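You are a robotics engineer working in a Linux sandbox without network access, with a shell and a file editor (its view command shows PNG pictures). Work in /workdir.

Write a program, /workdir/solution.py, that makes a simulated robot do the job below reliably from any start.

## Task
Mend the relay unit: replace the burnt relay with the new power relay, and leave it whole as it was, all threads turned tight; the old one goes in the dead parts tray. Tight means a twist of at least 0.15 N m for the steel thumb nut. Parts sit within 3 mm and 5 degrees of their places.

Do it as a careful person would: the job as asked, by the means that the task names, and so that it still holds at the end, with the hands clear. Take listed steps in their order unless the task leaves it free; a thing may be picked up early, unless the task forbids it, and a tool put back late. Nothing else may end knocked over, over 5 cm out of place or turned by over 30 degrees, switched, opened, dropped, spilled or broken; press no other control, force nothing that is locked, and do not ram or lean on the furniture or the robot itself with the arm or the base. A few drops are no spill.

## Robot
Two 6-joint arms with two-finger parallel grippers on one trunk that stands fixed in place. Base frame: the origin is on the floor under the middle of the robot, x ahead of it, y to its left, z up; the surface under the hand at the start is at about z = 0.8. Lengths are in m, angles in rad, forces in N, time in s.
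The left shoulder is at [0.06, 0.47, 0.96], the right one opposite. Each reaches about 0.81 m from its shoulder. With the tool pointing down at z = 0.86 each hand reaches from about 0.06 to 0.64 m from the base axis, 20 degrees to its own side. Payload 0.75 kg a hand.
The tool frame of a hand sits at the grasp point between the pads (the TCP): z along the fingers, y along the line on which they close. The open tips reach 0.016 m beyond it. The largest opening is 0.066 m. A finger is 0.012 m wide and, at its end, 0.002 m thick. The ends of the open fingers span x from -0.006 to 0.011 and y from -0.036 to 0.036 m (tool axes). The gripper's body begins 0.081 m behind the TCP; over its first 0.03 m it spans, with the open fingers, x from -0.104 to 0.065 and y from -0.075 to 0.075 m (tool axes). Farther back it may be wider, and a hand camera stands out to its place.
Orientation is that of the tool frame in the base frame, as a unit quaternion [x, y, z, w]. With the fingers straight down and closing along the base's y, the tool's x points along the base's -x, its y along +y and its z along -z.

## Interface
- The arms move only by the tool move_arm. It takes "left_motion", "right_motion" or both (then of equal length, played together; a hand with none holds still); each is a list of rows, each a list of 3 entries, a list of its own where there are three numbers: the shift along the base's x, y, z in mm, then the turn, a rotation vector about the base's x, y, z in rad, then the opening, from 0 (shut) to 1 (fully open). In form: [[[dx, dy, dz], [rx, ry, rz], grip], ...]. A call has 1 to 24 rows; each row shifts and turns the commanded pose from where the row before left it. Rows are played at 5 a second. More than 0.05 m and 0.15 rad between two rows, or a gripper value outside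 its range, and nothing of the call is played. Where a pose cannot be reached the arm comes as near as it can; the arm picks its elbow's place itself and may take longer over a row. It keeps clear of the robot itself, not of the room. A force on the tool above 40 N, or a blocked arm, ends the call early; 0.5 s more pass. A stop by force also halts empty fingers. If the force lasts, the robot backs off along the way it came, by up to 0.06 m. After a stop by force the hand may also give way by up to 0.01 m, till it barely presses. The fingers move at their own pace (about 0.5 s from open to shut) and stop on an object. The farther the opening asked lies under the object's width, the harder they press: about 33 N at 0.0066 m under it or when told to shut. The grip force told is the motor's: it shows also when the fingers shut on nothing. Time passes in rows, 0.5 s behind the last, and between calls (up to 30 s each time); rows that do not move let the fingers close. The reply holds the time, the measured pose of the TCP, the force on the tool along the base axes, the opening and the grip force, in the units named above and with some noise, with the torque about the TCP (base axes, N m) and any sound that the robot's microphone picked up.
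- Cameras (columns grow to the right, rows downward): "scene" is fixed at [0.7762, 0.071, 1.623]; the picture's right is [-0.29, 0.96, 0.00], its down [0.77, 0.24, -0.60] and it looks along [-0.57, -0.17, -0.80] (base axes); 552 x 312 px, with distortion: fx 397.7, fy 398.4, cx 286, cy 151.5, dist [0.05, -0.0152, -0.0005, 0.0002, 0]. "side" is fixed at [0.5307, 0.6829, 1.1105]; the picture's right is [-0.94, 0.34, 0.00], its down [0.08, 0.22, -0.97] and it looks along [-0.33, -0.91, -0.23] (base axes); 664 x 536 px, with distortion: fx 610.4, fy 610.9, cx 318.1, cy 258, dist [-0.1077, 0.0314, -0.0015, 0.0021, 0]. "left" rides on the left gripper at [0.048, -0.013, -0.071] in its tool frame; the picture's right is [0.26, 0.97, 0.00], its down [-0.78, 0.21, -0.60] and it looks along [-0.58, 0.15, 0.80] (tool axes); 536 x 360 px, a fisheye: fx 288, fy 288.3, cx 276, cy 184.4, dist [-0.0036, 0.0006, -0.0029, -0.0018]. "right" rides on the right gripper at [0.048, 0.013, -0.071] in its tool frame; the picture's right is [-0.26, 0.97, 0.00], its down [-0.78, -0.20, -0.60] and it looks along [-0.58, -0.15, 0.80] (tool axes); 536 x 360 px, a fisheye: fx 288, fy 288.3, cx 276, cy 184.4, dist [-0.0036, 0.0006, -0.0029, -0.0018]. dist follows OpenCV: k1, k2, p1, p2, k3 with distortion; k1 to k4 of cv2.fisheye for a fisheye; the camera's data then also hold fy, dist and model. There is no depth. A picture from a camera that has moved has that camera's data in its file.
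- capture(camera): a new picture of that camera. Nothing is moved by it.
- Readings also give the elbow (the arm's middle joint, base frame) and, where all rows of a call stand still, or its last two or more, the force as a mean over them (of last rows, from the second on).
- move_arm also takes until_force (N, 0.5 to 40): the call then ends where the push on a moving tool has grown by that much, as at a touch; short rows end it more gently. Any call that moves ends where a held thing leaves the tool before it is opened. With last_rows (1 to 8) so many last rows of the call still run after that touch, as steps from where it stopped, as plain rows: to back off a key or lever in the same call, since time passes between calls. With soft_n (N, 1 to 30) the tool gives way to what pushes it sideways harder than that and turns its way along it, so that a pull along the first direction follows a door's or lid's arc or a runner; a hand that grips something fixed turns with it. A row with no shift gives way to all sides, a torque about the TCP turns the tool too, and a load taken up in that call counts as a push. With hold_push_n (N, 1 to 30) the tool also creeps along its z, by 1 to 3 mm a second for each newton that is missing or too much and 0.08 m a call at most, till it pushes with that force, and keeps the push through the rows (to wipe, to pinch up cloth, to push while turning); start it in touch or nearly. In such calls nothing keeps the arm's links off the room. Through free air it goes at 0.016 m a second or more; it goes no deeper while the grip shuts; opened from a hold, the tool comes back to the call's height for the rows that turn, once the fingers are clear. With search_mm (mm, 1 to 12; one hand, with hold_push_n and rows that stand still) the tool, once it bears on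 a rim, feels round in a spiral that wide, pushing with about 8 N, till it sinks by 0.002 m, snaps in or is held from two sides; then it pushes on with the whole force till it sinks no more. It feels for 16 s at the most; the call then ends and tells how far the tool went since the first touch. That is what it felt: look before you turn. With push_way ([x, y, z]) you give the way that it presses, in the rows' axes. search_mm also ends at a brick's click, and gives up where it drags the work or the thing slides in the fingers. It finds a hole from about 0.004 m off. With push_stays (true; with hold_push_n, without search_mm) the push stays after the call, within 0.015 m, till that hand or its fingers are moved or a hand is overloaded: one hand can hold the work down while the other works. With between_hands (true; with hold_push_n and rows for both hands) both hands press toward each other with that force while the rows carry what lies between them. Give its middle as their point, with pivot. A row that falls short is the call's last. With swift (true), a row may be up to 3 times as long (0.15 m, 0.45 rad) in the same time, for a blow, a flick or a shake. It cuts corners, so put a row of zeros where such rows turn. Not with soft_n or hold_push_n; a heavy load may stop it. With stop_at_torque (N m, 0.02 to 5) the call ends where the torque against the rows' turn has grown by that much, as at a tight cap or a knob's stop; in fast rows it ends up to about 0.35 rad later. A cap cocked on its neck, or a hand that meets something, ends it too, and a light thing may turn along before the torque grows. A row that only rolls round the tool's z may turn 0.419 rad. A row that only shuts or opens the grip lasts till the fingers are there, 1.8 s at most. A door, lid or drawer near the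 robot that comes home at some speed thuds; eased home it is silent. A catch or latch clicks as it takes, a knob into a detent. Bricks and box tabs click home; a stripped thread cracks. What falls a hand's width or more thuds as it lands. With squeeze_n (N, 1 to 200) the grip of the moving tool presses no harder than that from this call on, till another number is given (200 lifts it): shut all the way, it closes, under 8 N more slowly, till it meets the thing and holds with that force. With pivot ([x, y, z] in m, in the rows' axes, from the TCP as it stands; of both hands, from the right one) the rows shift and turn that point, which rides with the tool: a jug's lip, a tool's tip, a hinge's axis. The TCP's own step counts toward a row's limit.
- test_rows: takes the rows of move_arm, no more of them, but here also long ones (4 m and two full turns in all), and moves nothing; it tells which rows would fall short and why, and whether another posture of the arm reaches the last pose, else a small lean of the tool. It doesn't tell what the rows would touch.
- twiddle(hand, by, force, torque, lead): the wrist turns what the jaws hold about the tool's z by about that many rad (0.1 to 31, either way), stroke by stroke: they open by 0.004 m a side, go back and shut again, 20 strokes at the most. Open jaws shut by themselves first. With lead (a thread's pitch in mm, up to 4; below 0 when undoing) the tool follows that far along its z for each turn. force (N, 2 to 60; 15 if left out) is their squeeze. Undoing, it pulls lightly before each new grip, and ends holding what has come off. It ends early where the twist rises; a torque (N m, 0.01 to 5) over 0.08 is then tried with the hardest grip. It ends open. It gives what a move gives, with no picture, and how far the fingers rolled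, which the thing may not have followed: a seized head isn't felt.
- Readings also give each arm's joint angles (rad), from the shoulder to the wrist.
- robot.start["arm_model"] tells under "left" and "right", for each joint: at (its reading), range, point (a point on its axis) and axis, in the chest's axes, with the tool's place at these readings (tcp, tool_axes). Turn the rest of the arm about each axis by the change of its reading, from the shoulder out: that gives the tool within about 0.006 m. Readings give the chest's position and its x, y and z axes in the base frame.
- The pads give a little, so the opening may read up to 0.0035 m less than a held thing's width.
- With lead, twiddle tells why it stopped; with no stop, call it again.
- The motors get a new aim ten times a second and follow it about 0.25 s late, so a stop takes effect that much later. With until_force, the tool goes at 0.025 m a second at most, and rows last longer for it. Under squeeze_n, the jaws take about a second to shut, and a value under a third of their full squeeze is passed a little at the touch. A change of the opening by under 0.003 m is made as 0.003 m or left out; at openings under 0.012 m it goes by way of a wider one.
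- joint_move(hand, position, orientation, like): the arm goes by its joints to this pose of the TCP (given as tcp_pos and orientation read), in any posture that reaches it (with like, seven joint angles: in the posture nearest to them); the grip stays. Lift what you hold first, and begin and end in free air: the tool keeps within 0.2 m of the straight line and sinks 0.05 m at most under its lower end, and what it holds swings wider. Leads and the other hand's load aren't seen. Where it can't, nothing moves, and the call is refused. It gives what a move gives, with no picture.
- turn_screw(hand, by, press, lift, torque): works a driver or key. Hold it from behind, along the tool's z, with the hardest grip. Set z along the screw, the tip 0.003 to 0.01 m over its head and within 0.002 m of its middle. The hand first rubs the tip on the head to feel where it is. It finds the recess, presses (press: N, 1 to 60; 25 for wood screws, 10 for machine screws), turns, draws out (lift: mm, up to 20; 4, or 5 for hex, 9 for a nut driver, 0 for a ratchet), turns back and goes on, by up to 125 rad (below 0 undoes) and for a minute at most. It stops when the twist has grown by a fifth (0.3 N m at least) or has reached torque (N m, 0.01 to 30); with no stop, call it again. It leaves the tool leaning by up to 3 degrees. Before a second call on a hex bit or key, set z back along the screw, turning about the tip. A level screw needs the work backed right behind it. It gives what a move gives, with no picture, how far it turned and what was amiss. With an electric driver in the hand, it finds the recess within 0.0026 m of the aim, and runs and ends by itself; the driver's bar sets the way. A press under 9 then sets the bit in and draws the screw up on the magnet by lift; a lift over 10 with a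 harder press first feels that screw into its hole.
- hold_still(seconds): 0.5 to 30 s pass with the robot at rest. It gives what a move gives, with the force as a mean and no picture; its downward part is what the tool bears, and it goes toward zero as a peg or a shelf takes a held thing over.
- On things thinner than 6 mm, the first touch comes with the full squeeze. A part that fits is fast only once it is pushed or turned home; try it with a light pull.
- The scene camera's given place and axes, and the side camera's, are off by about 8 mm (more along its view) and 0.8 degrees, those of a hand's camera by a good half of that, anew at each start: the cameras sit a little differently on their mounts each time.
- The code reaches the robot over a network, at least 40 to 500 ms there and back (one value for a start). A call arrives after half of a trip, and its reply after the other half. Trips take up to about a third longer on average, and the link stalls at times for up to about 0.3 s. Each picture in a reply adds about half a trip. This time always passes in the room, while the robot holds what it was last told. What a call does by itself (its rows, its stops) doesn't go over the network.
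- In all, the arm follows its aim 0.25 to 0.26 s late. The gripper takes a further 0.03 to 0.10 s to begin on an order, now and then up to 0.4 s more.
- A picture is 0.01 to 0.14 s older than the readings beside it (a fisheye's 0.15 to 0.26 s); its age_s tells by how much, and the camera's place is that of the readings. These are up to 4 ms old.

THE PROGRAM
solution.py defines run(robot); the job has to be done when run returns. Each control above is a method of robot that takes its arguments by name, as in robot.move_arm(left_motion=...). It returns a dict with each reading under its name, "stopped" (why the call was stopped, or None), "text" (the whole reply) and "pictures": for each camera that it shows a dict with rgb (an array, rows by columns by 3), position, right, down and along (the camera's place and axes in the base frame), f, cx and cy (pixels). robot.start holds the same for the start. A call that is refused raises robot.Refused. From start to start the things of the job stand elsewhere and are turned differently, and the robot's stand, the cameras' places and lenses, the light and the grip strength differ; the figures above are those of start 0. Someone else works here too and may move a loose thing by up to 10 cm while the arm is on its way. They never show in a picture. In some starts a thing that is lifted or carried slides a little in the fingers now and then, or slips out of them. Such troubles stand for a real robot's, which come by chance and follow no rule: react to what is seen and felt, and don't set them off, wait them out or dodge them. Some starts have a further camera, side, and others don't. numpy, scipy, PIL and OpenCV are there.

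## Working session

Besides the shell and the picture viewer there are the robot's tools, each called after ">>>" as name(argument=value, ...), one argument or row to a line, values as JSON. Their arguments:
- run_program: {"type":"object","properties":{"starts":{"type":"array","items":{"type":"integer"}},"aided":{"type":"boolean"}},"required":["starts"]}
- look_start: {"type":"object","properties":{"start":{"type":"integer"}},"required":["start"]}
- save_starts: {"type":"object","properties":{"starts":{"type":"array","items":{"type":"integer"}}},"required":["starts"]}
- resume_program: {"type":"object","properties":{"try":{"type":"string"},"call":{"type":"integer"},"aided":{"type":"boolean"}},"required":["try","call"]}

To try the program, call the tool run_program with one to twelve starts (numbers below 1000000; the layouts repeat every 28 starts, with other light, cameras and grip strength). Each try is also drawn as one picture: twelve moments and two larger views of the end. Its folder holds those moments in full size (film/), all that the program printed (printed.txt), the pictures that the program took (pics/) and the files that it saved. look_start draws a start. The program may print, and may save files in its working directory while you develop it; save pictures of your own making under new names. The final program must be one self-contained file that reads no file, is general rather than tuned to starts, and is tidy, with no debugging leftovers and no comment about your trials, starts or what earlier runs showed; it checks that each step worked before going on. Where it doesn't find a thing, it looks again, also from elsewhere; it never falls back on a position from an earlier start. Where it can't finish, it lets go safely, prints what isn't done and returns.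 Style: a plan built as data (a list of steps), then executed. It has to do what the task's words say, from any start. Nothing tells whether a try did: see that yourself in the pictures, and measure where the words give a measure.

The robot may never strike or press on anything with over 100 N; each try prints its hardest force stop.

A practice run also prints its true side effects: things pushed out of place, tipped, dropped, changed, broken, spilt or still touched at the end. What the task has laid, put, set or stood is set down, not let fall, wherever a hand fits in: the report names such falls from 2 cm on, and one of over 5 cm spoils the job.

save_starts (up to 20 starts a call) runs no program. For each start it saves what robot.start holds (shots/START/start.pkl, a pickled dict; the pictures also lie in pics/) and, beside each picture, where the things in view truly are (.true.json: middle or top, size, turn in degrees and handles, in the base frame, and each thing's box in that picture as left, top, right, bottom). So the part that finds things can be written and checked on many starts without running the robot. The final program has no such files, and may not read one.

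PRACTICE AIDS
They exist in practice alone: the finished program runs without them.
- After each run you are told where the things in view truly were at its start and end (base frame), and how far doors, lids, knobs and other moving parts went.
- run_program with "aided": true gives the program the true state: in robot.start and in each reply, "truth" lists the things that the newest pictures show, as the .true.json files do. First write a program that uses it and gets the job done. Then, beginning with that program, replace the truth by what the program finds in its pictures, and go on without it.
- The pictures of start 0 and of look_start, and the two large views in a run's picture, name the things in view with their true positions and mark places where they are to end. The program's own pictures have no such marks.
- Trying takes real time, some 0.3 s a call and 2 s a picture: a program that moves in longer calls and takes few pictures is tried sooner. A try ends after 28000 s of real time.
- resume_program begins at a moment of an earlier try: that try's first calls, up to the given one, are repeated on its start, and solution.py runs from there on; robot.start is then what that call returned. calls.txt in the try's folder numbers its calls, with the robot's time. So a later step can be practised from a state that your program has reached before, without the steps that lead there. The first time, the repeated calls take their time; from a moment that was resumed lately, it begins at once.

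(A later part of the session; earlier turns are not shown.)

>>> run_program(
  starts=[224,225,226,227,228,229,230,231,232,233,234,235],
)

```text
start 224: the program ran to its end; ended at 2017 s after 1167 calls; force stops 0; side effects: none; picture: runs/063_start224/film.png
truly, at the start (base frame, m): relay unit middle [0.378, -0.079, 0.849], turned -116.0 degrees; unit cover middle [0.378, -0.079, 0.864], turned -116.0 degrees; power relay middle [0.435, -0.354, 0.817], turned 99.0 degrees; steel thumb nut middle [0.42, -0.021, 0.892], turned -116.0 degrees; steel thumb nut middle [0.358, -0.147, 0.892], turned -116.0 degrees; dead parts tray top [0.424, 0.144, 0.804], turned -100.0 degrees; dead parts tray middle [0.424, 0.144, 0.812], turned -100.0 degrees; jumper board middle [0.617, 0.017, 0.811], turned -73.0 degrees; relay holder middle [0.46, -0.299, 0.814], turned -90.0 degrees; edge connector adapter middle [0.6, -0.048, 0.804], turned -95.0 degrees; chip tester power switch middle [0.617, 0.344, 0.845], slid to 0.0 (shut 0.0, open 0.012); 20-pin memory chip marked 006 middle [0.604, -0.099, 0.805], turned -102.0 degrees; printer port bracket middle [0.677, 0.028, 0.813], turned -82.0 degrees; clear relay middle [0.648, -0.058, 0.812], turned -83.0 degrees; 20-pin memory chip marked 005 middle [0.614, -0.1, 0.805], turned -112.0 degrees; 16-pin memory chip middle [0.628, -0.104, 0.805], turned -98.0 degrees
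truly, at the end (base frame, m): relay unit middle [0.378, -0.08, 0.849], turned -115.0 degrees; unit cover middle [0.378, -0.08, 0.864], turned -115.0 degrees; power relay middle [0.352, -0.068, 0.855], turned -115.0 degrees; steel thumb nut middle [0.419, -0.022, 0.892], turned -116.0 degrees; steel thumb nut middle [0.358, -0.148, 0.892], turned -112.0 degrees; burnt relay middle [0.422, 0.147, 0.816], turned -132.0 degrees; dead parts tray top [0.424, 0.144, 0.804], turned -100.0 degrees; spare memory chip middle [0.574, 0.532, 0.806], turned -90.0 degrees; cell contact slider middle [0.6, -0.459, 0.839], slid to 0.0 (shut 0.0, open 0.007); relay holder middle [0.46, -0.299, 0.814], turned -90.0 degrees; cell tester load key middle [0.618, -0.509, 0.828], slid to -0.0 (shut 0.0, open 0.002); spare memory chip middle [0.6, 0.532, 0.806], turned -98.0 degrees; chip tray middle [0.6, 0.56, 0.805], turned -90.0 degrees; aa battery middle [0.61, -0.577, 0.807], turned 0.0 degrees; aa battery middle [0.61, -0.605, 0.807], turned 0.0 degrees; aa battery middle [0.61, -0.633, 0.807], turned 0.0 degrees
truly, parts that move: chip tester power switch slides from 0 (shut) to 12 (open) mm: 0 at the start, 0 to 0 on the way, 0 at the end; cell contact slider slides from 0 (shut) to 7 (open) mm: 0 at the start, 0 to 0 on the way, 0 at the end; cell tester load key slides from 0 (shut) to 2 (open) mm: -0 at the start, -0 to -0 on the way, -0 at the end; chip tester test key slides from 0 (shut) to 2 (open) mm: -0 at the start, -0 to -0 on the way, -0 at the end; test socket lid turns from 0 (shut) to 105 (open) degrees: -0 at the start, -0 to -0 on the way, -0 at the end
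The relay unit is mended.

start 225: the program ran to its end; ended at 1646 s after 1113 calls; force stops 0; side effects: none; picture: runs/063_start225/film.png
truly, at the start (base frame, m): relay unit middle [0.416, -0.08, 0.849], turned -72.0 degrees; unit cover middle [0.416, -0.08, 0.864], turned -72.0 degrees; power relay middle [0.477, -0.278, 0.822], turned 36.0 degrees; steel thumb nut middle [0.405, -0.01, 0.892], turned -72.0 degrees; steel thumb nut middle [0.449, -0.143, 0.892], turned -72.0 degrees; dead parts tray top [0.474, 0.116, 0.804], turned -84.0 degrees; relay holder middle [0.528, -0.267, 0.814], turned -118.0 degrees; dead parts tray middle [0.474, 0.116, 0.812], turned -84.0 degrees; tin signal modulator middle [0.678, -0.193, 0.813], turned -98.0 degrees; 20-pin memory chip marked 006 middle [0.654, -0.1, 0.805], turned -102.0 degrees; red wire middle [0.681, -0.217, 0.803]; orange wire middle [0.689, -0.216, 0.805]; blue wire middle [0.69, -0.231, 0.804]; 20-pin memory chip marked 005 middle [0.664, -0.101, 0.805], turned -112.0 degrees; black wire middle [0.7, -0.222, 0.807]; black wire middle [0.702, -0.234, 0.808]
truly, at the end (base frame, m): relay unit middle [0.4, -0.09, 0.849], turned -74.0 degrees; unit cover middle [0.4, -0.09, 0.864], turned -74.0 degrees; power relay middle [0.36, -0.051, 0.855], turned -74.0 degrees; power relay middle [0.372, -0.098, 0.855], turned -74.0 degrees; steel thumb nut middle [0.392, -0.02, 0.892], turned -14.0 degrees; steel thumb nut middle [0.43, -0.154, 0.892], turned -63.0 degrees; burnt relay middle [0.474, 0.119, 0.816], turned -131.0 degrees; dead parts tray top [0.474, 0.116, 0.804], turned -84.0 degrees; spare memory chip middle [0.624, 0.532, 0.806], turned -90.0 degrees;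 relay holder middle [0.528, -0.267, 0.814], turned -118.0 degrees; spare memory chip middle [0.65, 0.532, 0.806], turned -98.0 degrees; aa battery middle [0.66, -0.605, 0.807], turned 0.0 degrees; chip tray middle [0.65, 0.56, 0.805], turned -90.0 degrees; aa battery middle [0.66, -0.633, 0.807], turned 0.0 degrees
truly, parts that move: cell contact slider slides from 0 (shut) to 7 (open) mm: 0 at the start, 0 to 0 on the way, 0 at the end; cell tester load key slides from 0 (shut) to 2 (open) mm: -0 at the start, -0 to -0 on the way, -0 at the end; chip tester test key slides from 0 (shut) to 2 (open) mm: -0 at the start, -0 to -0 on the way, -0 at the end; test socket lid turns from 0 (shut) to 105 (open) degrees: -0 at the start, -0 to -0 on the way, -0 at the end; sprung cell contact slides from 0 (shut) to 4 (open) mm: -0 at the start, -0 to -0 on the way, -0 at the end; chip tester power switch slides from 0 (shut) to 12 (open) mm: 0 at the start, 0 to 0 on the way, 0 at the end
The relay unit is mended.

start 226: the program ran to its end; ended at 1885 s after 1078 calls; force stops 0; side effects: none; picture: runs/063_start226/film.png
truly, at the start (base frame, m): relay unit middle [0.401, -0.111, 0.849], turned -87.0 degrees; unit cover middle [0.401, -0.111, 0.864], turned -87.0 degrees; power relay middle [0.412, -0.357, 0.814], turned -66.0 degrees; steel thumb nut middle [0.409, -0.041, 0.892], turned -87.0 degrees; steel thumb nut middle [0.416, -0.181, 0.892], turned -87.0 degrees; dead parts tray top [0.431, 0.166, 0.804], turned -86.0 degrees; relay holder middle [0.43, -0.28, 0.814], turned -76.0 degrees; dead parts tray middle [0.431, 0.166, 0.812], turned -86.0 degrees; tin signal modulator middle [0.578, -0.193, 0.813], turned -98.0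 degrees; jumper board middle [0.567, 0.017, 0.811], turned -73.0 degrees; red wire middle [0.581, -0.217, 0.803]; 20-pin memory chip marked 006 middle [0.554, -0.1, 0.805], turned -102.0 degrees; orange wire middle [0.589, -0.216, 0.805]; edge connector adapter middle [0.55, -0.049, 0.804], turned -95.0 degrees; 20-pin memory chip marked 005 middle [0.564, -0.101, 0.805], turned -112.0 degrees; blue wire middle [0.59, -0.231, 0.804]
truly, at the end (base frame, m): relay unit middle [0.396, -0.114, 0.849], turned -87.0 degrees; unit cover middle [0.396, -0.114, 0.864], turned -86.0 degrees; power relay middle [0.369, -0.116, 0.855], turned -87.0 degrees; power relay middle [0.371, -0.164, 0.855], turned -87.0 degrees; steel thumb nut middle [0.404, -0.044, 0.892], turned -81.0 degrees; steel thumb nut middle [0.412, -0.184, 0.892], turned -75.0 degrees; burnt relay middle [0.425, 0.169, 0.816], turned -131.0 degrees; dead parts tray top [0.431, 0.166, 0.804], turned -86.0 degrees; spare memory chip middle [0.524, 0.532, 0.806], turned -90.0 degrees; cell contact slider middle [0.55, -0.459, 0.839], slid to 0.0 (shut 0.0, open 0.007); sprung cell contact middle [0.558, -0.459, 0.836], slid to -0.0 (shut 0.0, open 0.004); cell tester load key middle [0.568, -0.509, 0.828], slid to -0.0 (shut 0.0, open 0.002); spare memory chip middle [0.55, 0.532, 0.806], turned -98.0 degrees; chip tray middle [0.55, 0.56, 0.805], turned -90.0 degrees; aa battery middle [0.56, -0.577, 0.807], turned 0.0 degrees; aa battery middle [0.56, -0.605, 0.807], turned 0.0 degrees
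truly, parts that move: cell contact slider slides from 0 (shut) to 7 (open) mm: 0 at the start, 0 to 0 on the way, 0 at the end; sprung cell contact slides from 0 (shut) to 4 (open) mm: -0 at the start, -0 to -0 on the way, -0 at the end; cell tester load key slides from 0 (shut) to 2 (open) mm: -0 at the start, -0 to -0 on the way, -0 at the end; chip tester power switch slides from 0 (shut) to 12 (open) mm: 0 at the start, 0 to 0 on the way, 0 at the end; test socket lid turns from 0 (shut) to 105 (open) degrees: -0 at the start, -0 to -0 on the way, -0 at the end; chip tester test key slides from 0 (shut) to 2 (open) mm: -0 at the start, -0 to -0 on the way, -0 at the end
Could not take off the cover: the cover slipped out of the right hand.
The relay unit is mended.

start 227: the program ran to its end; ended at 1520 s after 1076 calls; force stops 0; side effects: none; picture: runs/063_start227/film.png
truly, at the start (base frame, m): relay unit middle [0.342, -0.055, 0.849], turned -109.0 degrees; unit cover middle [0.342, -0.055, 0.864], turned -109.0 degrees; power relay middle [0.433, -0.269, 0.833], turned -98.0 degrees; steel thumb nut middle [0.376, 0.007, 0.892], turned -109.0 degrees; steel thumb nut middle [0.33, -0.125, 0.892], turned -109.0 degrees; dead parts tray top [0.408, 0.168, 0.804], turned -118.0 degrees; dead parts tray middle [0.408, 0.168, 0.812], turned -118.0 degrees; relay holder middle [0.431, -0.269, 0.814], turned -98.0 degrees; jumper board middle [0.567, 0.067, 0.811], turned -73.0 degrees; 20-pin memory chip marked 006 middle [0.554, -0.049, 0.805], turned -102.0 degrees; edge connector adapter middle [0.55, 0.002, 0.804], turned -95.0 degrees; tin signal modulator middle [0.578, -0.143, 0.813], turned -98.0 degrees; 20-pin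 memory chip marked 005 middle [0.564, -0.05, 0.805], turned -112.0 degrees; red wire middle [0.581, -0.167, 0.803]; orange wire middle [0.589, -0.166, 0.805]; 16-pin memory chip middle [0.578, -0.054, 0.805], turned -98.0 degrees
truly, at the end (base frame, m): relay unit middle [0.338, -0.057, 0.849], turned -107.0 degrees; unit cover middle [0.339, -0.057, 0.864], turned -106.0 degrees; power relay middle [0.312, -0.05, 0.855], turned -107.0 degrees; steel thumb nut middle [0.37, 0.006, 0.892], turned -110.0 degrees; steel thumb nut middle [0.33, -0.128, 0.892], turned -59.0 degrees; burnt relay middle [0.405, 0.172, 0.816], turned -131.0 degrees; dead parts tray top [0.408, 0.168, 0.804], turned -118.0 degrees; cell contact slider middle [0.55, -0.409, 0.839], slid to 0.0 (shut 0.0, open 0.007); aa battery middle [0.56, -0.555, 0.807], turned 0.0 degrees; aa battery middle [0.56, -0.583, 0.807], turned 0.0 degrees; cell tester load key middle [0.568, -0.459, 0.828], slid to -0.0 (shut 0.0, open 0.002); chip tray middle [0.55, 0.61, 0.805], turned -90.0 degrees; cell tester middle [0.58, -0.435, 0.821], turned -90.0 degrees; test socket lid middle [0.613, 0.456, 0.853], turned to -0.0 degrees (shut 0.0, open 105.0); relay holder middle [0.43, -0.269, 0.814], turned -98.0 degrees; chip tester middle [0.595, 0.42, 0.828], turned -90.0 degrees
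truly, parts that move: cell contact slider slides from 0 (shut) to 7 (open) mm: 0 at the start, 0 to 0 on the way, 0 at the end; cell tester load key slides from 0 (shut) to 2 (open) mm: -0 at the start, -0 to -0 on the way, -0 at the end; test socket lid turns from 0 (shut) to 105 (open) degrees: -0 at the start, -0 to -0 on the way, -0 at the end; chip tester power switch slides from 0 (shut) to 12 (open) mm: 0 at the start, 0 to 0 on the way, 0 at the end; chip tester test key slides from 0 (shut) to 2 (open) mm: -0 at the start, -0 to -0 on the way, -0 at the end; sprung cell contact slides from 0 (shut) to 4 (open) mm: -0 at the start, -0 to -0 on the way, -0 at the end
The relay unit is mended.

start 228: the program ran to its end; ended at 1566 s after 1132 calls; force stops 0; side effects: none; picture: runs/063_start228/film.png
truly, at the start (base frame, m): relay unit middle [0.49, -0.139, 0.849], turned -70.0 degrees; unit cover middle [0.49, -0.139, 0.864], turned -70.0 degrees; power relay middle [0.461, -0.309, 0.822], turned 107.0 degrees; steel thumb nut middle [0.478, -0.069, 0.892], turned -70.0 degrees; steel thumb nut middle [0.525, -0.201, 0.892], turned -70.0 degrees; dead parts tray top [0.524, 0.102, 0.804], turned -115.0 degrees; dead parts tray middle [0.524, 0.102, 0.812], turned -115.0 degrees; relay holder middle [0.476, -0.334, 0.814], turned -73.0 degrees; jumper board middle [0.667, -0.033, 0.811], turned -73.0 degrees; edge connector adapter middle [0.65, -0.099, 0.804], turned -95.0 degrees; 20-pin memory chip marked 006 middle [0.654, -0.15, 0.805], turned -102.0 degrees; 20-pin memory chip marked 005 middle [0.664, -0.151, 0.805], turned -112.0 degrees; clear relay middle [0.698, -0.108, 0.812], turned -83.0 degrees; printer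 port bracket middle [0.727, -0.022, 0.813], turned -82.0 degrees; chip tester power switch middle [0.667, 0.294, 0.845], slid to 0.0 (shut 0.0, open 0.012); 16-pin memory chip middle [0.678, -0.154, 0.805], turned -98.0 degrees
truly, at the end (base frame, m): relay unit middle [0.48, -0.141, 0.849], turned -67.0 degrees; unit cover middle [0.48, -0.141, 0.864], turned -67.0 degrees; power relay middle [0.454, -0.152, 0.855], turned -67.0 degrees; power relay middle [0.473, -0.196, 0.855], turned -67.0 degrees; steel thumb nut middle [0.464, -0.072, 0.892], turned -108.0 degrees; steel thumb nut middle [0.519, -0.201, 0.892], turned -58.0 degrees; burnt relay middle [0.52, 0.105, 0.816], turned -127.0 degrees; dead parts tray top [0.524, 0.102, 0.804], turned -115.0 degrees; relay holder middle [0.476, -0.334, 0.814], turned -73.0 degrees; cell contact slider middle [0.65, -0.509, 0.839], slid to 0.0 (shut 0.0, open 0.007); spare memory chip middle [0.624, 0.482, 0.806], turned -90.0 degrees; aa battery middle [0.66, -0.627, 0.807], turned 0.0 degrees; chip tray middle [0.65, 0.51, 0.805], turned -90.0 degrees
truly, parts that move: chip tester power switch slides from 0 (shut) to 12 (open) mm: 0 at the start, 0 to 0 on the way, 0 at the end; cell contact slider slides from 0 (shut) to 7 (open) mm: 0 at the start, 0 to 0 on the way, 0 at the end; cell tester load key slides from 0 (shut) to 2 (open) mm: -0 at the start, -0 to -0 on the way, -0 at the end; chip tester test key slides from 0 (shut) to 2 (open) mm: -0 at the start, -0 to -0 on the way, -0 at the end; test socket lid turns from 0 (shut) to 105 (open) degrees: -0 at the start, -0 to -0 on the way, -0 at the end; sprung cell contact slides from 0 (shut) to 4 (open) mm: -0 at the start, -0 to -0 on the way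, -0 at the end
The relay unit is mended.

start 229: the program ran to its end; ended at 1479 s after 1073 calls; force stops 0; side effects: none; picture: runs/063_start229/film.png
truly, at the start (base frame, m): relay unit middle [0.288, -0.027, 0.849], turned -91.0 degrees; unit cover middle [0.288, -0.027, 0.864], turned -91.0 degrees; power relay middle [0.415, -0.142, 0.818], turned 48.0 degrees; steel thumb nut middle [0.301, 0.043, 0.892], turned -91.0 degrees; steel thumb nut middle [0.299, -0.097, 0.892], turned -91.0 degrees; dead parts tray top [0.375, 0.235, 0.804], turned -46.0 degrees; relay holder middle [0.4, -0.194, 0.814], turned -96.0 degrees; dead parts tray middle [0.375, 0.235, 0.812], turned -46.0 degrees; tin signal modulator middle [0.578, -0.043, 0.813], turned -98.0 degrees; red wire middle [0.581, -0.067, 0.803]; cell contact slider middle [0.55, -0.309, 0.839], slid to 0.0 (shut 0.0, open 0.007); blue wire middle [0.59, -0.081, 0.804]; orange wire middle [0.589, -0.066, 0.805]; black wire middle [0.602, -0.084, 0.808]; black wire middle [0.601, -0.072, 0.807]; 20-pin memory chip marked 006 middle [0.554, 0.051, 0.805], turned -102.0 degrees
truly, at the end (base frame, m): relay unit middle [0.285, -0.03, 0.849], turned -90.0 degrees; unit cover middle [0.285, -0.03, 0.864], turned -90.0 degrees; power relay middle [0.256, -0.031, 0.855], turned -90.0 degrees; steel thumb nut middle [0.296, 0.04, 0.892], turned -84.0 degrees; steel thumb nut middle [0.297, -0.1, 0.892], turned -72.0 degrees; burnt relay middle [0.368, 0.239, 0.816], turned -129.0 degrees; dead parts tray top [0.375, 0.235, 0.804], turned -46.0 degrees; chip tester power switch middle [0.567, 0.494, 0.845], slid to 0.0 (shut 0.0, open 0.012); chip tester test key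 middle [0.568, 0.562, 0.84], slid to -0.0 (shut 0.0, open 0.002); aa battery middle [0.56, -0.483, 0.807], turned 0.0 degrees; test socket lid middle [0.613, 0.556, 0.853], turned to -0.0 degrees (shut 0.0, open 105.0); solder reel middle [0.545, -0.685, 0.812], turned -82.0 degrees; aa battery middle [0.56, -0.455, 0.807], turned 0.0 degrees; chip tester middle [0.595, 0.52, 0.828], turned -90.0 degrees; spare memory chip middle [0.55, 0.682, 0.806], turned -98.0 degrees; aa battery middle [0.56, -0.427, 0.807], turned 0.0 degrees
truly, parts that move: cell contact slider slides from 0 (shut) to 7 (open) mm: 0 at the start, 0 to 0 on the way, 0 at the end; cell tester load key slides from 0 (shut) to 2 (open) mm: -0 at the start, -0 to -0 on the way, -0 at the end; chip tester test key slides from 0 (shut) to 2 (open) mm: -0 at the start, -0 to -0 on the way, -0 at the end; chip tester power switch slides from 0 (shut) to 12 (open) mm: 0 at the start, 0 to 0 on the way, 0 at the end; test socket lid turns from 0 (shut) to 105 (open) degrees: -0 at the start, -0 to -0 on the way, -0 at the end; sprung cell contact slides from 0 (shut) to 4 (open) mm: -0 at the start, -0 to -0 on the way, -0 at the end
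The relay unit is mended.

start 230: the program ran to its end; ended at 1603 s after 1112 calls; force stops 0; side effects: none; picture: runs/063_start230/film.png
truly, at the start (base frame, m): relay unit middle [0.456, -0.169, 0.849], turned -75.0 degrees; unit cover middle [0.456, -0.169, 0.864], turned -75.0 degrees; power relay middle [0.555, -0.331, 0.822], turned -124.0 degrees; steel thumb nut middle [0.45, -0.098, 0.892], turned -75.0 degrees; steel thumb nut middle [0.485, -0.234, 0.892], turned -75.0 degrees; dead parts tray top [0.521, 0.106, 0.804], turned -120.0 degrees; dead parts tray middle [0.521, 0.106, 0.812], turned -120.0 degrees; relay holder middle [0.542, -0.363, 0.814], turned -92.0 degrees; jumper board middle [0.667, -0.033, 0.811], turned -73.0 degrees; edge connector adapter middle [0.65, -0.099, 0.804], turned -95.0 degrees
truly, at the end (base frame, m): relay unit middle [0.452, -0.172, 0.849], turned -76.0 degrees; unit cover middle [0.452, -0.172, 0.864], turned -76.0 degrees; power relay middle [0.413, -0.132, 0.855], turned -76.0 degrees; power relay middle [0.424, -0.179, 0.855], turned -76.0 degrees; steel thumb nut middle [0.447, -0.101, 0.892], turned -72.0 degrees; steel thumb nut middle [0.48, -0.237, 0.892], turned -71.0 degrees; burnt relay middle [0.52, 0.109, 0.816], turned -128.0 degrees; dead parts tray top [0.521, 0.106, 0.804], turned -120.0 degrees; relay holder middle [0.542, -0.363, 0.814], turned -92.0 degrees; cell contact slider middle [0.65, -0.509, 0.839], slid to 0.0 (shut 0.0, open 0.007); spare memory chip middle [0.624, 0.482, 0.806], turned -90.0 degrees; aa battery middle [0.66, -0.627, 0.807], turned 0.0 degrees; chip tray middle [0.65, 0.51, 0.805], turned -90.0 degrees; spare memory chip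 middle [0.65, 0.482, 0.806], turned -98.0 degrees; cell tester middle [0.68, -0.535, 0.821], turned -90.0 degrees; aa battery middle [0.66, -0.655, 0.807], turned 0.0 degrees
truly, parts that move: cell contact slider slides from 0 (shut) to 7 (open) mm: 0 at the start, 0 to 0 on the way, 0 at the end; cell tester load key slides from 0 (shut) to 2 (open) mm: -0 at the start, -0 to -0 on the way, -0 at the end; chip tester power switch slides from 0 (shut) to 12 (open) mm: 0 at the start, 0 to 0 on the way, 0 at the end; chip tester test key slides from 0 (shut) to 2 (open) mm: -0 at the start, -0 to -0 on the way, -0 at the end; sprung cell contact slides from 0 (shut) to 4 (open) mm: -0 at the start, -0 to -0 on the way, -0 at the end; test socket lid turns from 0 (shut) to 105 (open) degrees: -0 at the start, -0 to -0 on the way, -0 at the end
Could not lay the burnt relay in the tray: the burnt relay slipped out of the left hand.
The relay unit is mended.

start 231: the program ran to its end; ended at 1737 s after 1272 calls; force stops 0; side effects: none; picture: runs/063_start231/film.png
truly, at the start (base frame, m): relay unit middle [0.349, -0.062, 0.849], turned -48.0 degrees; unit cover middle [0.349, -0.062, 0.864], turned -48.0 degrees; power relay middle [0.38, -0.201, 0.822], turned -100.0 degrees; steel thumb nut middle [0.311, -0.001, 0.892], turned -48.0 degrees; steel thumb nut middle [0.404, -0.106, 0.892], turned -48.0 degrees; dead parts tray top [0.414, 0.18, 0.804], turned -94.0 degrees; relay holder middle [0.41, -0.247, 0.814], turned -108.0 degrees; dead parts tray middle [0.414, 0.18, 0.812], turned -94.0 degrees; tin signal modulator middle [0.578, -0.143, 0.813], turned -98.0 degrees; 20-pin memory chip marked 006 middle [0.554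, -0.05, 0.805], turned -102.0 degrees; red wire middle [0.581, -0.167, 0.803]; 20-pin memory chip marked 005 middle [0.564, -0.051, 0.805], turned -112.0 degrees; orange wire middle [0.589, -0.166, 0.805]; blue wire middle [0.59, -0.181, 0.804]; 16-pin memory chip middle [0.578, -0.054, 0.805], turned -98.0 degrees; black wire middle [0.6, -0.172, 0.807]
truly, at the end (base frame, m): relay unit middle [0.341, -0.07, 0.849], turned -47.0 degrees; unit cover middle [0.341, -0.07, 0.864], turned -47.0 degrees; power relay middle [0.288, -0.053, 0.855], turned -47.0 degrees; power relay middle [0.32, -0.089, 0.855], turned -47.0 degrees; steel thumb nut middle [0.302, -0.01, 0.892], turned -39.0 degrees; steel thumb nut middle [0.397, -0.113, 0.892], turned -57.0 degrees; burnt relay middle [0.411, 0.184, 0.816], turned -128.0 degrees; dead parts tray top [0.414, 0.18, 0.804], turned -94.0 degrees; spare memory chip middle [0.524, 0.582, 0.806], turned -90.0 degrees; spare memory chip middle [0.55, 0.582, 0.806], turned -98.0 degrees; chip tester test key middle [0.568, 0.462, 0.84], slid to -0.0 (shut 0.0, open 0.002); chip tray middle [0.55, 0.61, 0.805], turned -90.0 degrees; aa battery middle [0.56, -0.583, 0.807], turned 0.0 degrees; spare memory chip middle [0.576, 0.582, 0.806], turned -82.0 degrees; chip tester power switch middle [0.567, 0.394, 0.845], slid to 0.0 (shut 0.0, open 0.012); cell tester middle [0.58, -0.435, 0.821], turned -90.0 degrees
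truly, parts that move: chip tester test key slides from 0 (shut) to 2 (open) mm: -0 at the start, -0 to -0 on the way, -0 at the end; chip tester power switch slides from 0 (shut) to 12 (open) mm: 0 at the start, 0 to 0 on the way, 0 at the end; test socket lid turns from 0 (shut) to 105 (open) degrees: -0 at the start, -0 to -0 on the way, -0 at the end; cell contact slider slides from 0 (shut) to 7 (open) mm: 0 at the start, 0 to 0 on the way, 0 at the end; cell tester load key slides from 0 (shut) to 2 (open) mm: -0 at the start, -0 to -0 on the way, -0 at the end; sprung cell contact slides from 0 (shut) to 4 (open) mm: -0 at the start, -0 to -0 on the way, -0 at the end
Could not stand the new relay up: the right fingers missed the new relay.
The relay unit is mended.

start 232: the program ran to its end; ended at 1660 s after 1083 calls; force stops 0; side effects: none; picture: runs/063_start232/film.png
truly, at the start (base frame, m): relay unit middle [0.412, -0.09, 0.849], turned -106.0 degrees; unit cover middle [0.412, -0.09, 0.864], turned -106.0 degrees; power relay middle [0.386, -0.263, 0.822], turned 139.0 degrees; steel thumb nut middle [0.442, -0.026, 0.892], turned -106.0 degrees; steel thumb nut middle [0.404, -0.161, 0.892], turned -106.0 degrees; dead parts tray top [0.353, 0.137, 0.804], turned -86.0 degrees; dead parts tray middle [0.353, 0.137, 0.812], turned -86.0 degrees; jumper board middle [0.567, 0.067, 0.811], turned -73.0 degrees; edge connector adapter middle [0.55, 0.001, 0.804], turned -95.0 degrees; relay holder middle [0.415, -0.279, 0.814], turned -117.0 degrees; 20-pin memory chip marked 006 middle [0.554, -0.05, 0.805], turned -102.0 degrees; 20-pin memory chip marked 005 middle [0.564, -0.051, 0.805], turned -112.0 degrees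; clear relay middle [0.598, -0.008, 0.812], turned -83.0 degrees; 16-pin memory chip middle [0.578, -0.054, 0.805], turned -98.0 degrees; printer port bracket middle [0.627, 0.078, 0.813], turned -82.0 degrees; slot cover middle [0.597, -0.078, 0.805], turned -59.0 degrees
truly, at the end (base frame, m): relay unit middle [0.406, -0.092, 0.849], turned -103.0 degrees; unit cover middle [0.406, -0.092, 0.864], turned -102.0 degrees; power relay middle [0.389, -0.039, 0.855], turned -103.0 degrees; power relay middle [0.378, -0.086, 0.855], turned -103.0 degrees; steel thumb nut middle [0.433, -0.027, 0.892], turned -97.0 degrees; steel thumb nut middle [0.403, -0.163, 0.892], turned -97.0 degrees; burnt relay middle [0.349, 0.14, 0.816], turned -140.0 degrees; dead parts tray top [0.353, 0.137, 0.804], turned -86.0 degrees; chip tester test key middle [0.568, 0.462, 0.84], slid to -0.0 (shut 0.0, open 0.002); cell contact slider middle [0.55, -0.409, 0.839], slid to 0.0 (shut 0.0, open 0.007); aa battery middle [0.56, -0.555, 0.807], turned 0.0 degrees; aa battery middle [0.56, -0.527, 0.807], turned 0.0 degrees; chip tray middle [0.55, 0.61, 0.805], turned -90.0 degrees; cell tester load key middle [0.568, -0.459, 0.828], slid to -0.0 (shut 0.0, open 0.002); aa battery middle [0.56, -0.583, 0.807], turned 0.0 degrees; chip tester power switch middle [0.567, 0.394, 0.845], slid to 0.0 (shut 0.0, open 0.012)
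truly, parts that move: cell contact slider slides from 0 (shut) to 7 (open) mm: 0 at the start, 0 to 0 on the way, 0 at the end; chip tester test key slides from 0 (shut) to 2 (open) mm: -0 at the start, -0 to -0 on the way, -0 at the end; cell tester load key slides from 0 (shut) to 2 (open) mm: -0 at the start, -0 to -0 on the way, -0 at the end; chip tester power switch slides from 0 (shut) to 12 (open) mm: 0 at the start, 0 to 0 on the way, 0 at the end; sprung cell contact slides from 0 (shut) to 4 (open) mm: -0 at the start, -0 to -0 on the way, -0 at the end; test socket lid turns from 0 (shut) to 105 (open) degrees: -0 at the start, -0 to -0 on the way, -0 at the end
Could not plug in the new relay: the new relay is not home.
The relay unit is mended.

start 233: the program ran to its end; ended at 1805 s after 1146 calls; force stops 0; side effects: none; picture: runs/063_start233/film.png
truly, at the start (base frame, m): relay unit middle [0.338, -0.196, 0.849], turned -81.0 degrees; unit cover middle [0.338, -0.196, 0.864], turned -81.0 degrees; power relay middle [0.373, -0.364, 0.833], turned -106.0 degrees; steel thumb nut middle [0.339, -0.125, 0.892], turned -81.0 degrees; steel thumb nut middle [0.361, -0.263, 0.892], turned -81.0 degrees; dead parts tray top [0.388, 0.028, 0.804], turned 169.0 degrees; dead parts tray middle [0.388, 0.028, 0.812], turned 169.0 degrees; relay holder middle [0.371, -0.363, 0.814], turned -106.0 degrees; cell contact slider middle [0.55, -0.509, 0.839], slid to 0.0 (shut 0.0, open 0.007); jumper board middle [0.567, -0.033, 0.811], turned -73.0 degrees; edge connector adapter middle [0.55, -0.098, 0.804], turned -95.0 degrees; cell tester load key middle [0.568, -0.559, 0.828], slid to -0.0 (shut 0.0, open 0.002);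 cell tester middle [0.58, -0.535, 0.821], turned -90.0 degrees; 20-pin memory chip marked 006 middle [0.554, -0.149, 0.805], turned -102.0 degrees; 20-pin memory chip marked 005 middle [0.564, -0.15, 0.805], turned -112.0 degrees; clear relay middle [0.598, -0.108, 0.812], turned -83.0 degrees
truly, at the end (base frame, m): relay unit middle [0.333, -0.199, 0.849], turned -81.0 degrees; unit cover middle [0.333, -0.2, 0.864], turned -81.0 degrees; power relay middle [0.298, -0.156, 0.855], turned -81.0 degrees; power relay middle [0.306, -0.203, 0.855], turned -81.0 degrees; power relay middle [0.313, -0.251, 0.855], turned -81.0 degrees; steel thumb nut middle [0.335, -0.128, 0.892], turned -168.0 degrees; steel thumb nut middle [0.356, -0.267, 0.892], turned -66.0 degrees; burnt relay middle [0.382, 0.037, 0.816], turned -144.0 degrees; dead parts tray top [0.388, 0.028, 0.804], turned 169.0 degrees; relay holder middle [0.371, -0.363, 0.814], turned -107.0 degrees; spare memory chip middle [0.524, 0.482, 0.806], turned -90.0 degrees; cell contact slider middle [0.55, -0.509, 0.839], slid to 0.0 (shut 0.0, open 0.007); chip tray middle [0.55, 0.51, 0.805], turned -90.0 degrees; spare memory chip middle [0.55, 0.482, 0.806], turned -98.0 degrees; cell tester load key middle [0.568, -0.559, 0.828], slid to -0.0 (shut 0.0, open 0.002); aa battery middle [0.56, -0.627, 0.807], turned 0.0 degrees
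truly, parts that move: cell contact slider slides from 0 (shut) to 7 (open) mm: 0 at the start, 0 to 0 on the way, 0 at the end; cell tester load key slides from 0 (shut) to 2 (open) mm: -0 at the start, -0 to -0 on the way, -0 at the end; chip tester test key slides from 0 (shut) to 2 (open) mm: -0 at the start, -0 to -0 on the way, -0 at the end; chip tester power switch slides from 0 (shut) to 12 (open) mm: 0 at the start, 0 to 0 on the way, 0 at the end; sprung cell contact slides from 0 (shut) to 4 (open) mm: -0 at the start, -0 to -0 on the way, -0 at the end; board preheater power switch slides from 0 (shut) to 12 (open) mm: 0 at the start, 0 to 0 on the way, 0 at the end
Could not take off the left nut: the thumb nut slipped out of the right hand.
The relay unit is mended.

start 234: the program ran to its end; ended at 1540 s after 1140 calls; force stops 0; side effects: none; picture: runs/063_start234/film.png
truly, at the start (base frame, m): relay unit middle [0.435, -0.028, 0.849], turned -70.0 degrees; unit cover middle [0.435, -0.028, 0.864], turned -70.0 degrees; power relay middle [0.396, -0.226, 0.814], turned 178.0 degrees; steel thumb nut middle [0.422, 0.042, 0.892], turned -70.0 degrees; steel thumb nut middle [0.471, -0.09, 0.892], turned -70.0 degrees; dead parts tray top [0.416, 0.193, 0.804], turned -94.0 degrees; relay holder middle [0.468, -0.243, 0.814], turned -76.0 degrees; dead parts tray middle [0.416, 0.193, 0.812], turned -94.0 degrees; 20-pin memory chip marked 006 middle [0.604, -0.05, 0.805], turned -102.0 degrees; tin signal modulator middle [0.628, -0.143, 0.813], turned -98.0 degrees; 20-pin memory chip marked 005 middle [0.614, -0.051, 0.805], turned -112.0 degrees; edge connector adapter middle [0.6, 0.001, 0.804], turned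 -95.0 degrees; red wire middle [0.631, -0.167, 0.803]; 16-pin memory chip middle [0.628, -0.054, 0.805], turned -98.0 degrees; orange wire middle [0.639, -0.166, 0.805]; blue wire middle [0.64, -0.181, 0.804]
truly, at the end (base frame, m): relay unit middle [0.433, -0.03, 0.849], turned -69.0 degrees; unit cover middle [0.433, -0.03, 0.864], turned -69.0 degrees; power relay middle [0.406, -0.04, 0.855], turned -69.0 degrees; steel thumb nut middle [0.419, 0.04, 0.892], turned -62.0 degrees; steel thumb nut middle [0.469, -0.091, 0.892], turned -71.0 degrees; burnt relay middle [0.413, 0.196, 0.816], turned -129.0 degrees; dead parts tray top [0.416, 0.193, 0.804], turned -94.0 degrees; cell contact slider middle [0.6, -0.409, 0.839], slid to 0.0 (shut 0.0, open 0.007); aa battery middle [0.61, -0.555, 0.807], turned 0.0 degrees; aa battery middle [0.61, -0.527, 0.807], turned 0.0 degrees; aa battery middle [0.61, -0.583, 0.807], turned 0.0 degrees; chip tester power switch middle [0.617, 0.394, 0.845], slid to 0.0 (shut 0.0, open 0.012); cell tester middle [0.63, -0.435, 0.821], turned -90.0 degrees; relay holder middle [0.468, -0.243, 0.814], turned -76.0 degrees; chip tester middle [0.645, 0.42, 0.828], turned -90.0 degrees; dead parts tray middle [0.416, 0.193, 0.812], turned -94.0 degrees
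truly, parts that move: cell contact slider slides from 0 (shut) to 7 (open) mm: 0 at the start, 0 to 0 on the way, 0 at the end; chip tester power switch slides from 0 (shut) to 12 (open) mm: 0 at the start, 0 to 0 on the way, 0 at the end; test socket lid turns from 0 (shut) to 105 (open) degrees: -0 at the start, -0 to -0 on the way, -0 at the end; cell tester load key slides from 0 (shut) to 2 (open) mm: -0 at the start, -0 to -0 on the way, -0 at the end; chip tester test key slides from 0 (shut) to 2 (open) mm: -0 at the start, -0 to -0 on the way, -0 at the end; sprung cell contact slides from 0 (shut) to 4 (open) mm: -0 at the start, -0 to -0 on the way, -0 at the end
The relay unit is mended.

start 235: the program ran to its end; ended at 1458 s after 1044 calls; force stops 0; side effects: none; picture: runs/063_start235/film.png
truly, at the start (base frame, m): relay unit middle [0.395, -0.003, 0.849], turned -89.0 degrees; unit cover middle [0.395, -0.003, 0.864], turned -89.0 degrees; power relay middle [0.459, -0.193, 0.819], turned 75.0 degrees; steel thumb nut middle [0.405, 0.068, 0.892], turned -89.0 degrees; steel thumb nut middle [0.408, -0.072, 0.892], turned -89.0 degrees; dead parts tray top [0.428, 0.238, 0.804], turned 39.0 degrees; relay holder middle [0.508, -0.156, 0.814], turned -90.0 degrees; dead parts tray middle [0.428, 0.238, 0.812], turned 39.0 degrees; tin signal modulator middle [0.628, -0.043, 0.813], turned -98.0 degrees; red wire middle [0.631, -0.067, 0.803]; orange wire middle [0.639, -0.066, 0.805]; blue wire middle [0.64, -0.081, 0.804]; 20-pin memory chip marked 006 middle [0.604, 0.05, 0.805], turned -102.0 degrees; black wire middle [0.651, -0.072, 0.807]; black wire middle [0.652, -0.084, 0.808]; 20-pin memory chip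 marked 005 middle [0.614, 0.049, 0.805], turned -112.0 degrees
truly, at the end (base frame, m): relay unit middle [0.389, -0.006, 0.849], turned -86.0 degrees; unit cover middle [0.39, -0.006, 0.864], turned -86.0 degrees; power relay middle [0.362, -0.008, 0.855], turned -86.0 degrees; steel thumb nut middle [0.396, 0.065, 0.892], turned -76.0 degrees; steel thumb nut middle [0.406, -0.075, 0.892], turned -85.0 degrees; burnt relay middle [0.428, 0.24, 0.816], turned -125.0 degrees; dead parts tray top [0.428, 0.238, 0.804], turned 39.0 degrees; chip tester power switch middle [0.617, 0.494, 0.845], slid to 0.0 (shut 0.0, open 0.012); chip tester test key middle [0.618, 0.562, 0.84], slid to -0.0 (shut 0.0, open 0.002); aa battery middle [0.61, -0.483, 0.807], turned 0.0 degrees; solder reel middle [0.595, -0.685, 0.812], turned -82.0 degrees; aa battery middle [0.61, -0.455, 0.807], turned 0.0 degrees; test socket lid middle [0.663, 0.556, 0.853], turned to -0.0 degrees (shut 0.0, open 105.0); aa battery middle [0.61, -0.427, 0.807], turned 0.0 degrees; chip tester middle [0.645, 0.52, 0.828], turned -90.0 degrees; dead parts tray middle [0.428, 0.238, 0.812], turned 39.0 degrees
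truly, parts that move: cell tester load key slides from 0 (shut) to 2 (open) mm: -0 at the start, -0 to -0 on the way, -0 at the end; chip tester test key slides from 0 (shut) to 2 (open) mm: -0 at the start, -0 to -0 on the way, -0 at the end; chip tester power switch slides from 0 (shut) to 12 (open) mm: 0 at the start, 0 to 0 on the way, 0 at the end; test socket lid turns from 0 (shut) to 105 (open) degrees: -0 at the start, -0 to -0 on the way, -0 at the end; cell contact slider slides from 0 (shut) to 7 (open) mm: 0 at the start, 0 to 0 on the way, 0 at the end; sprung cell contact slides from 0 (shut) to 4 (open) mm: -0 at the start, -0 to -0 on the way, -0 at the end
The relay unit is mended.
```

```bash
cd /workdir; grep -il "crack\|thud" runs/063_*/calls.txt runs/063_*/printed.txt; head -3 runs/063_start230/calls.txt; grep -v "s move_arm$\|s capture$\|s hold_still$" runs/063_*/calls.txt | head; cmp solution.py dev/final_063.py && echo same
```

```text
1 3.0 s move_arm
2 7.7 s move_arm
3 7.9 s capture
same
```

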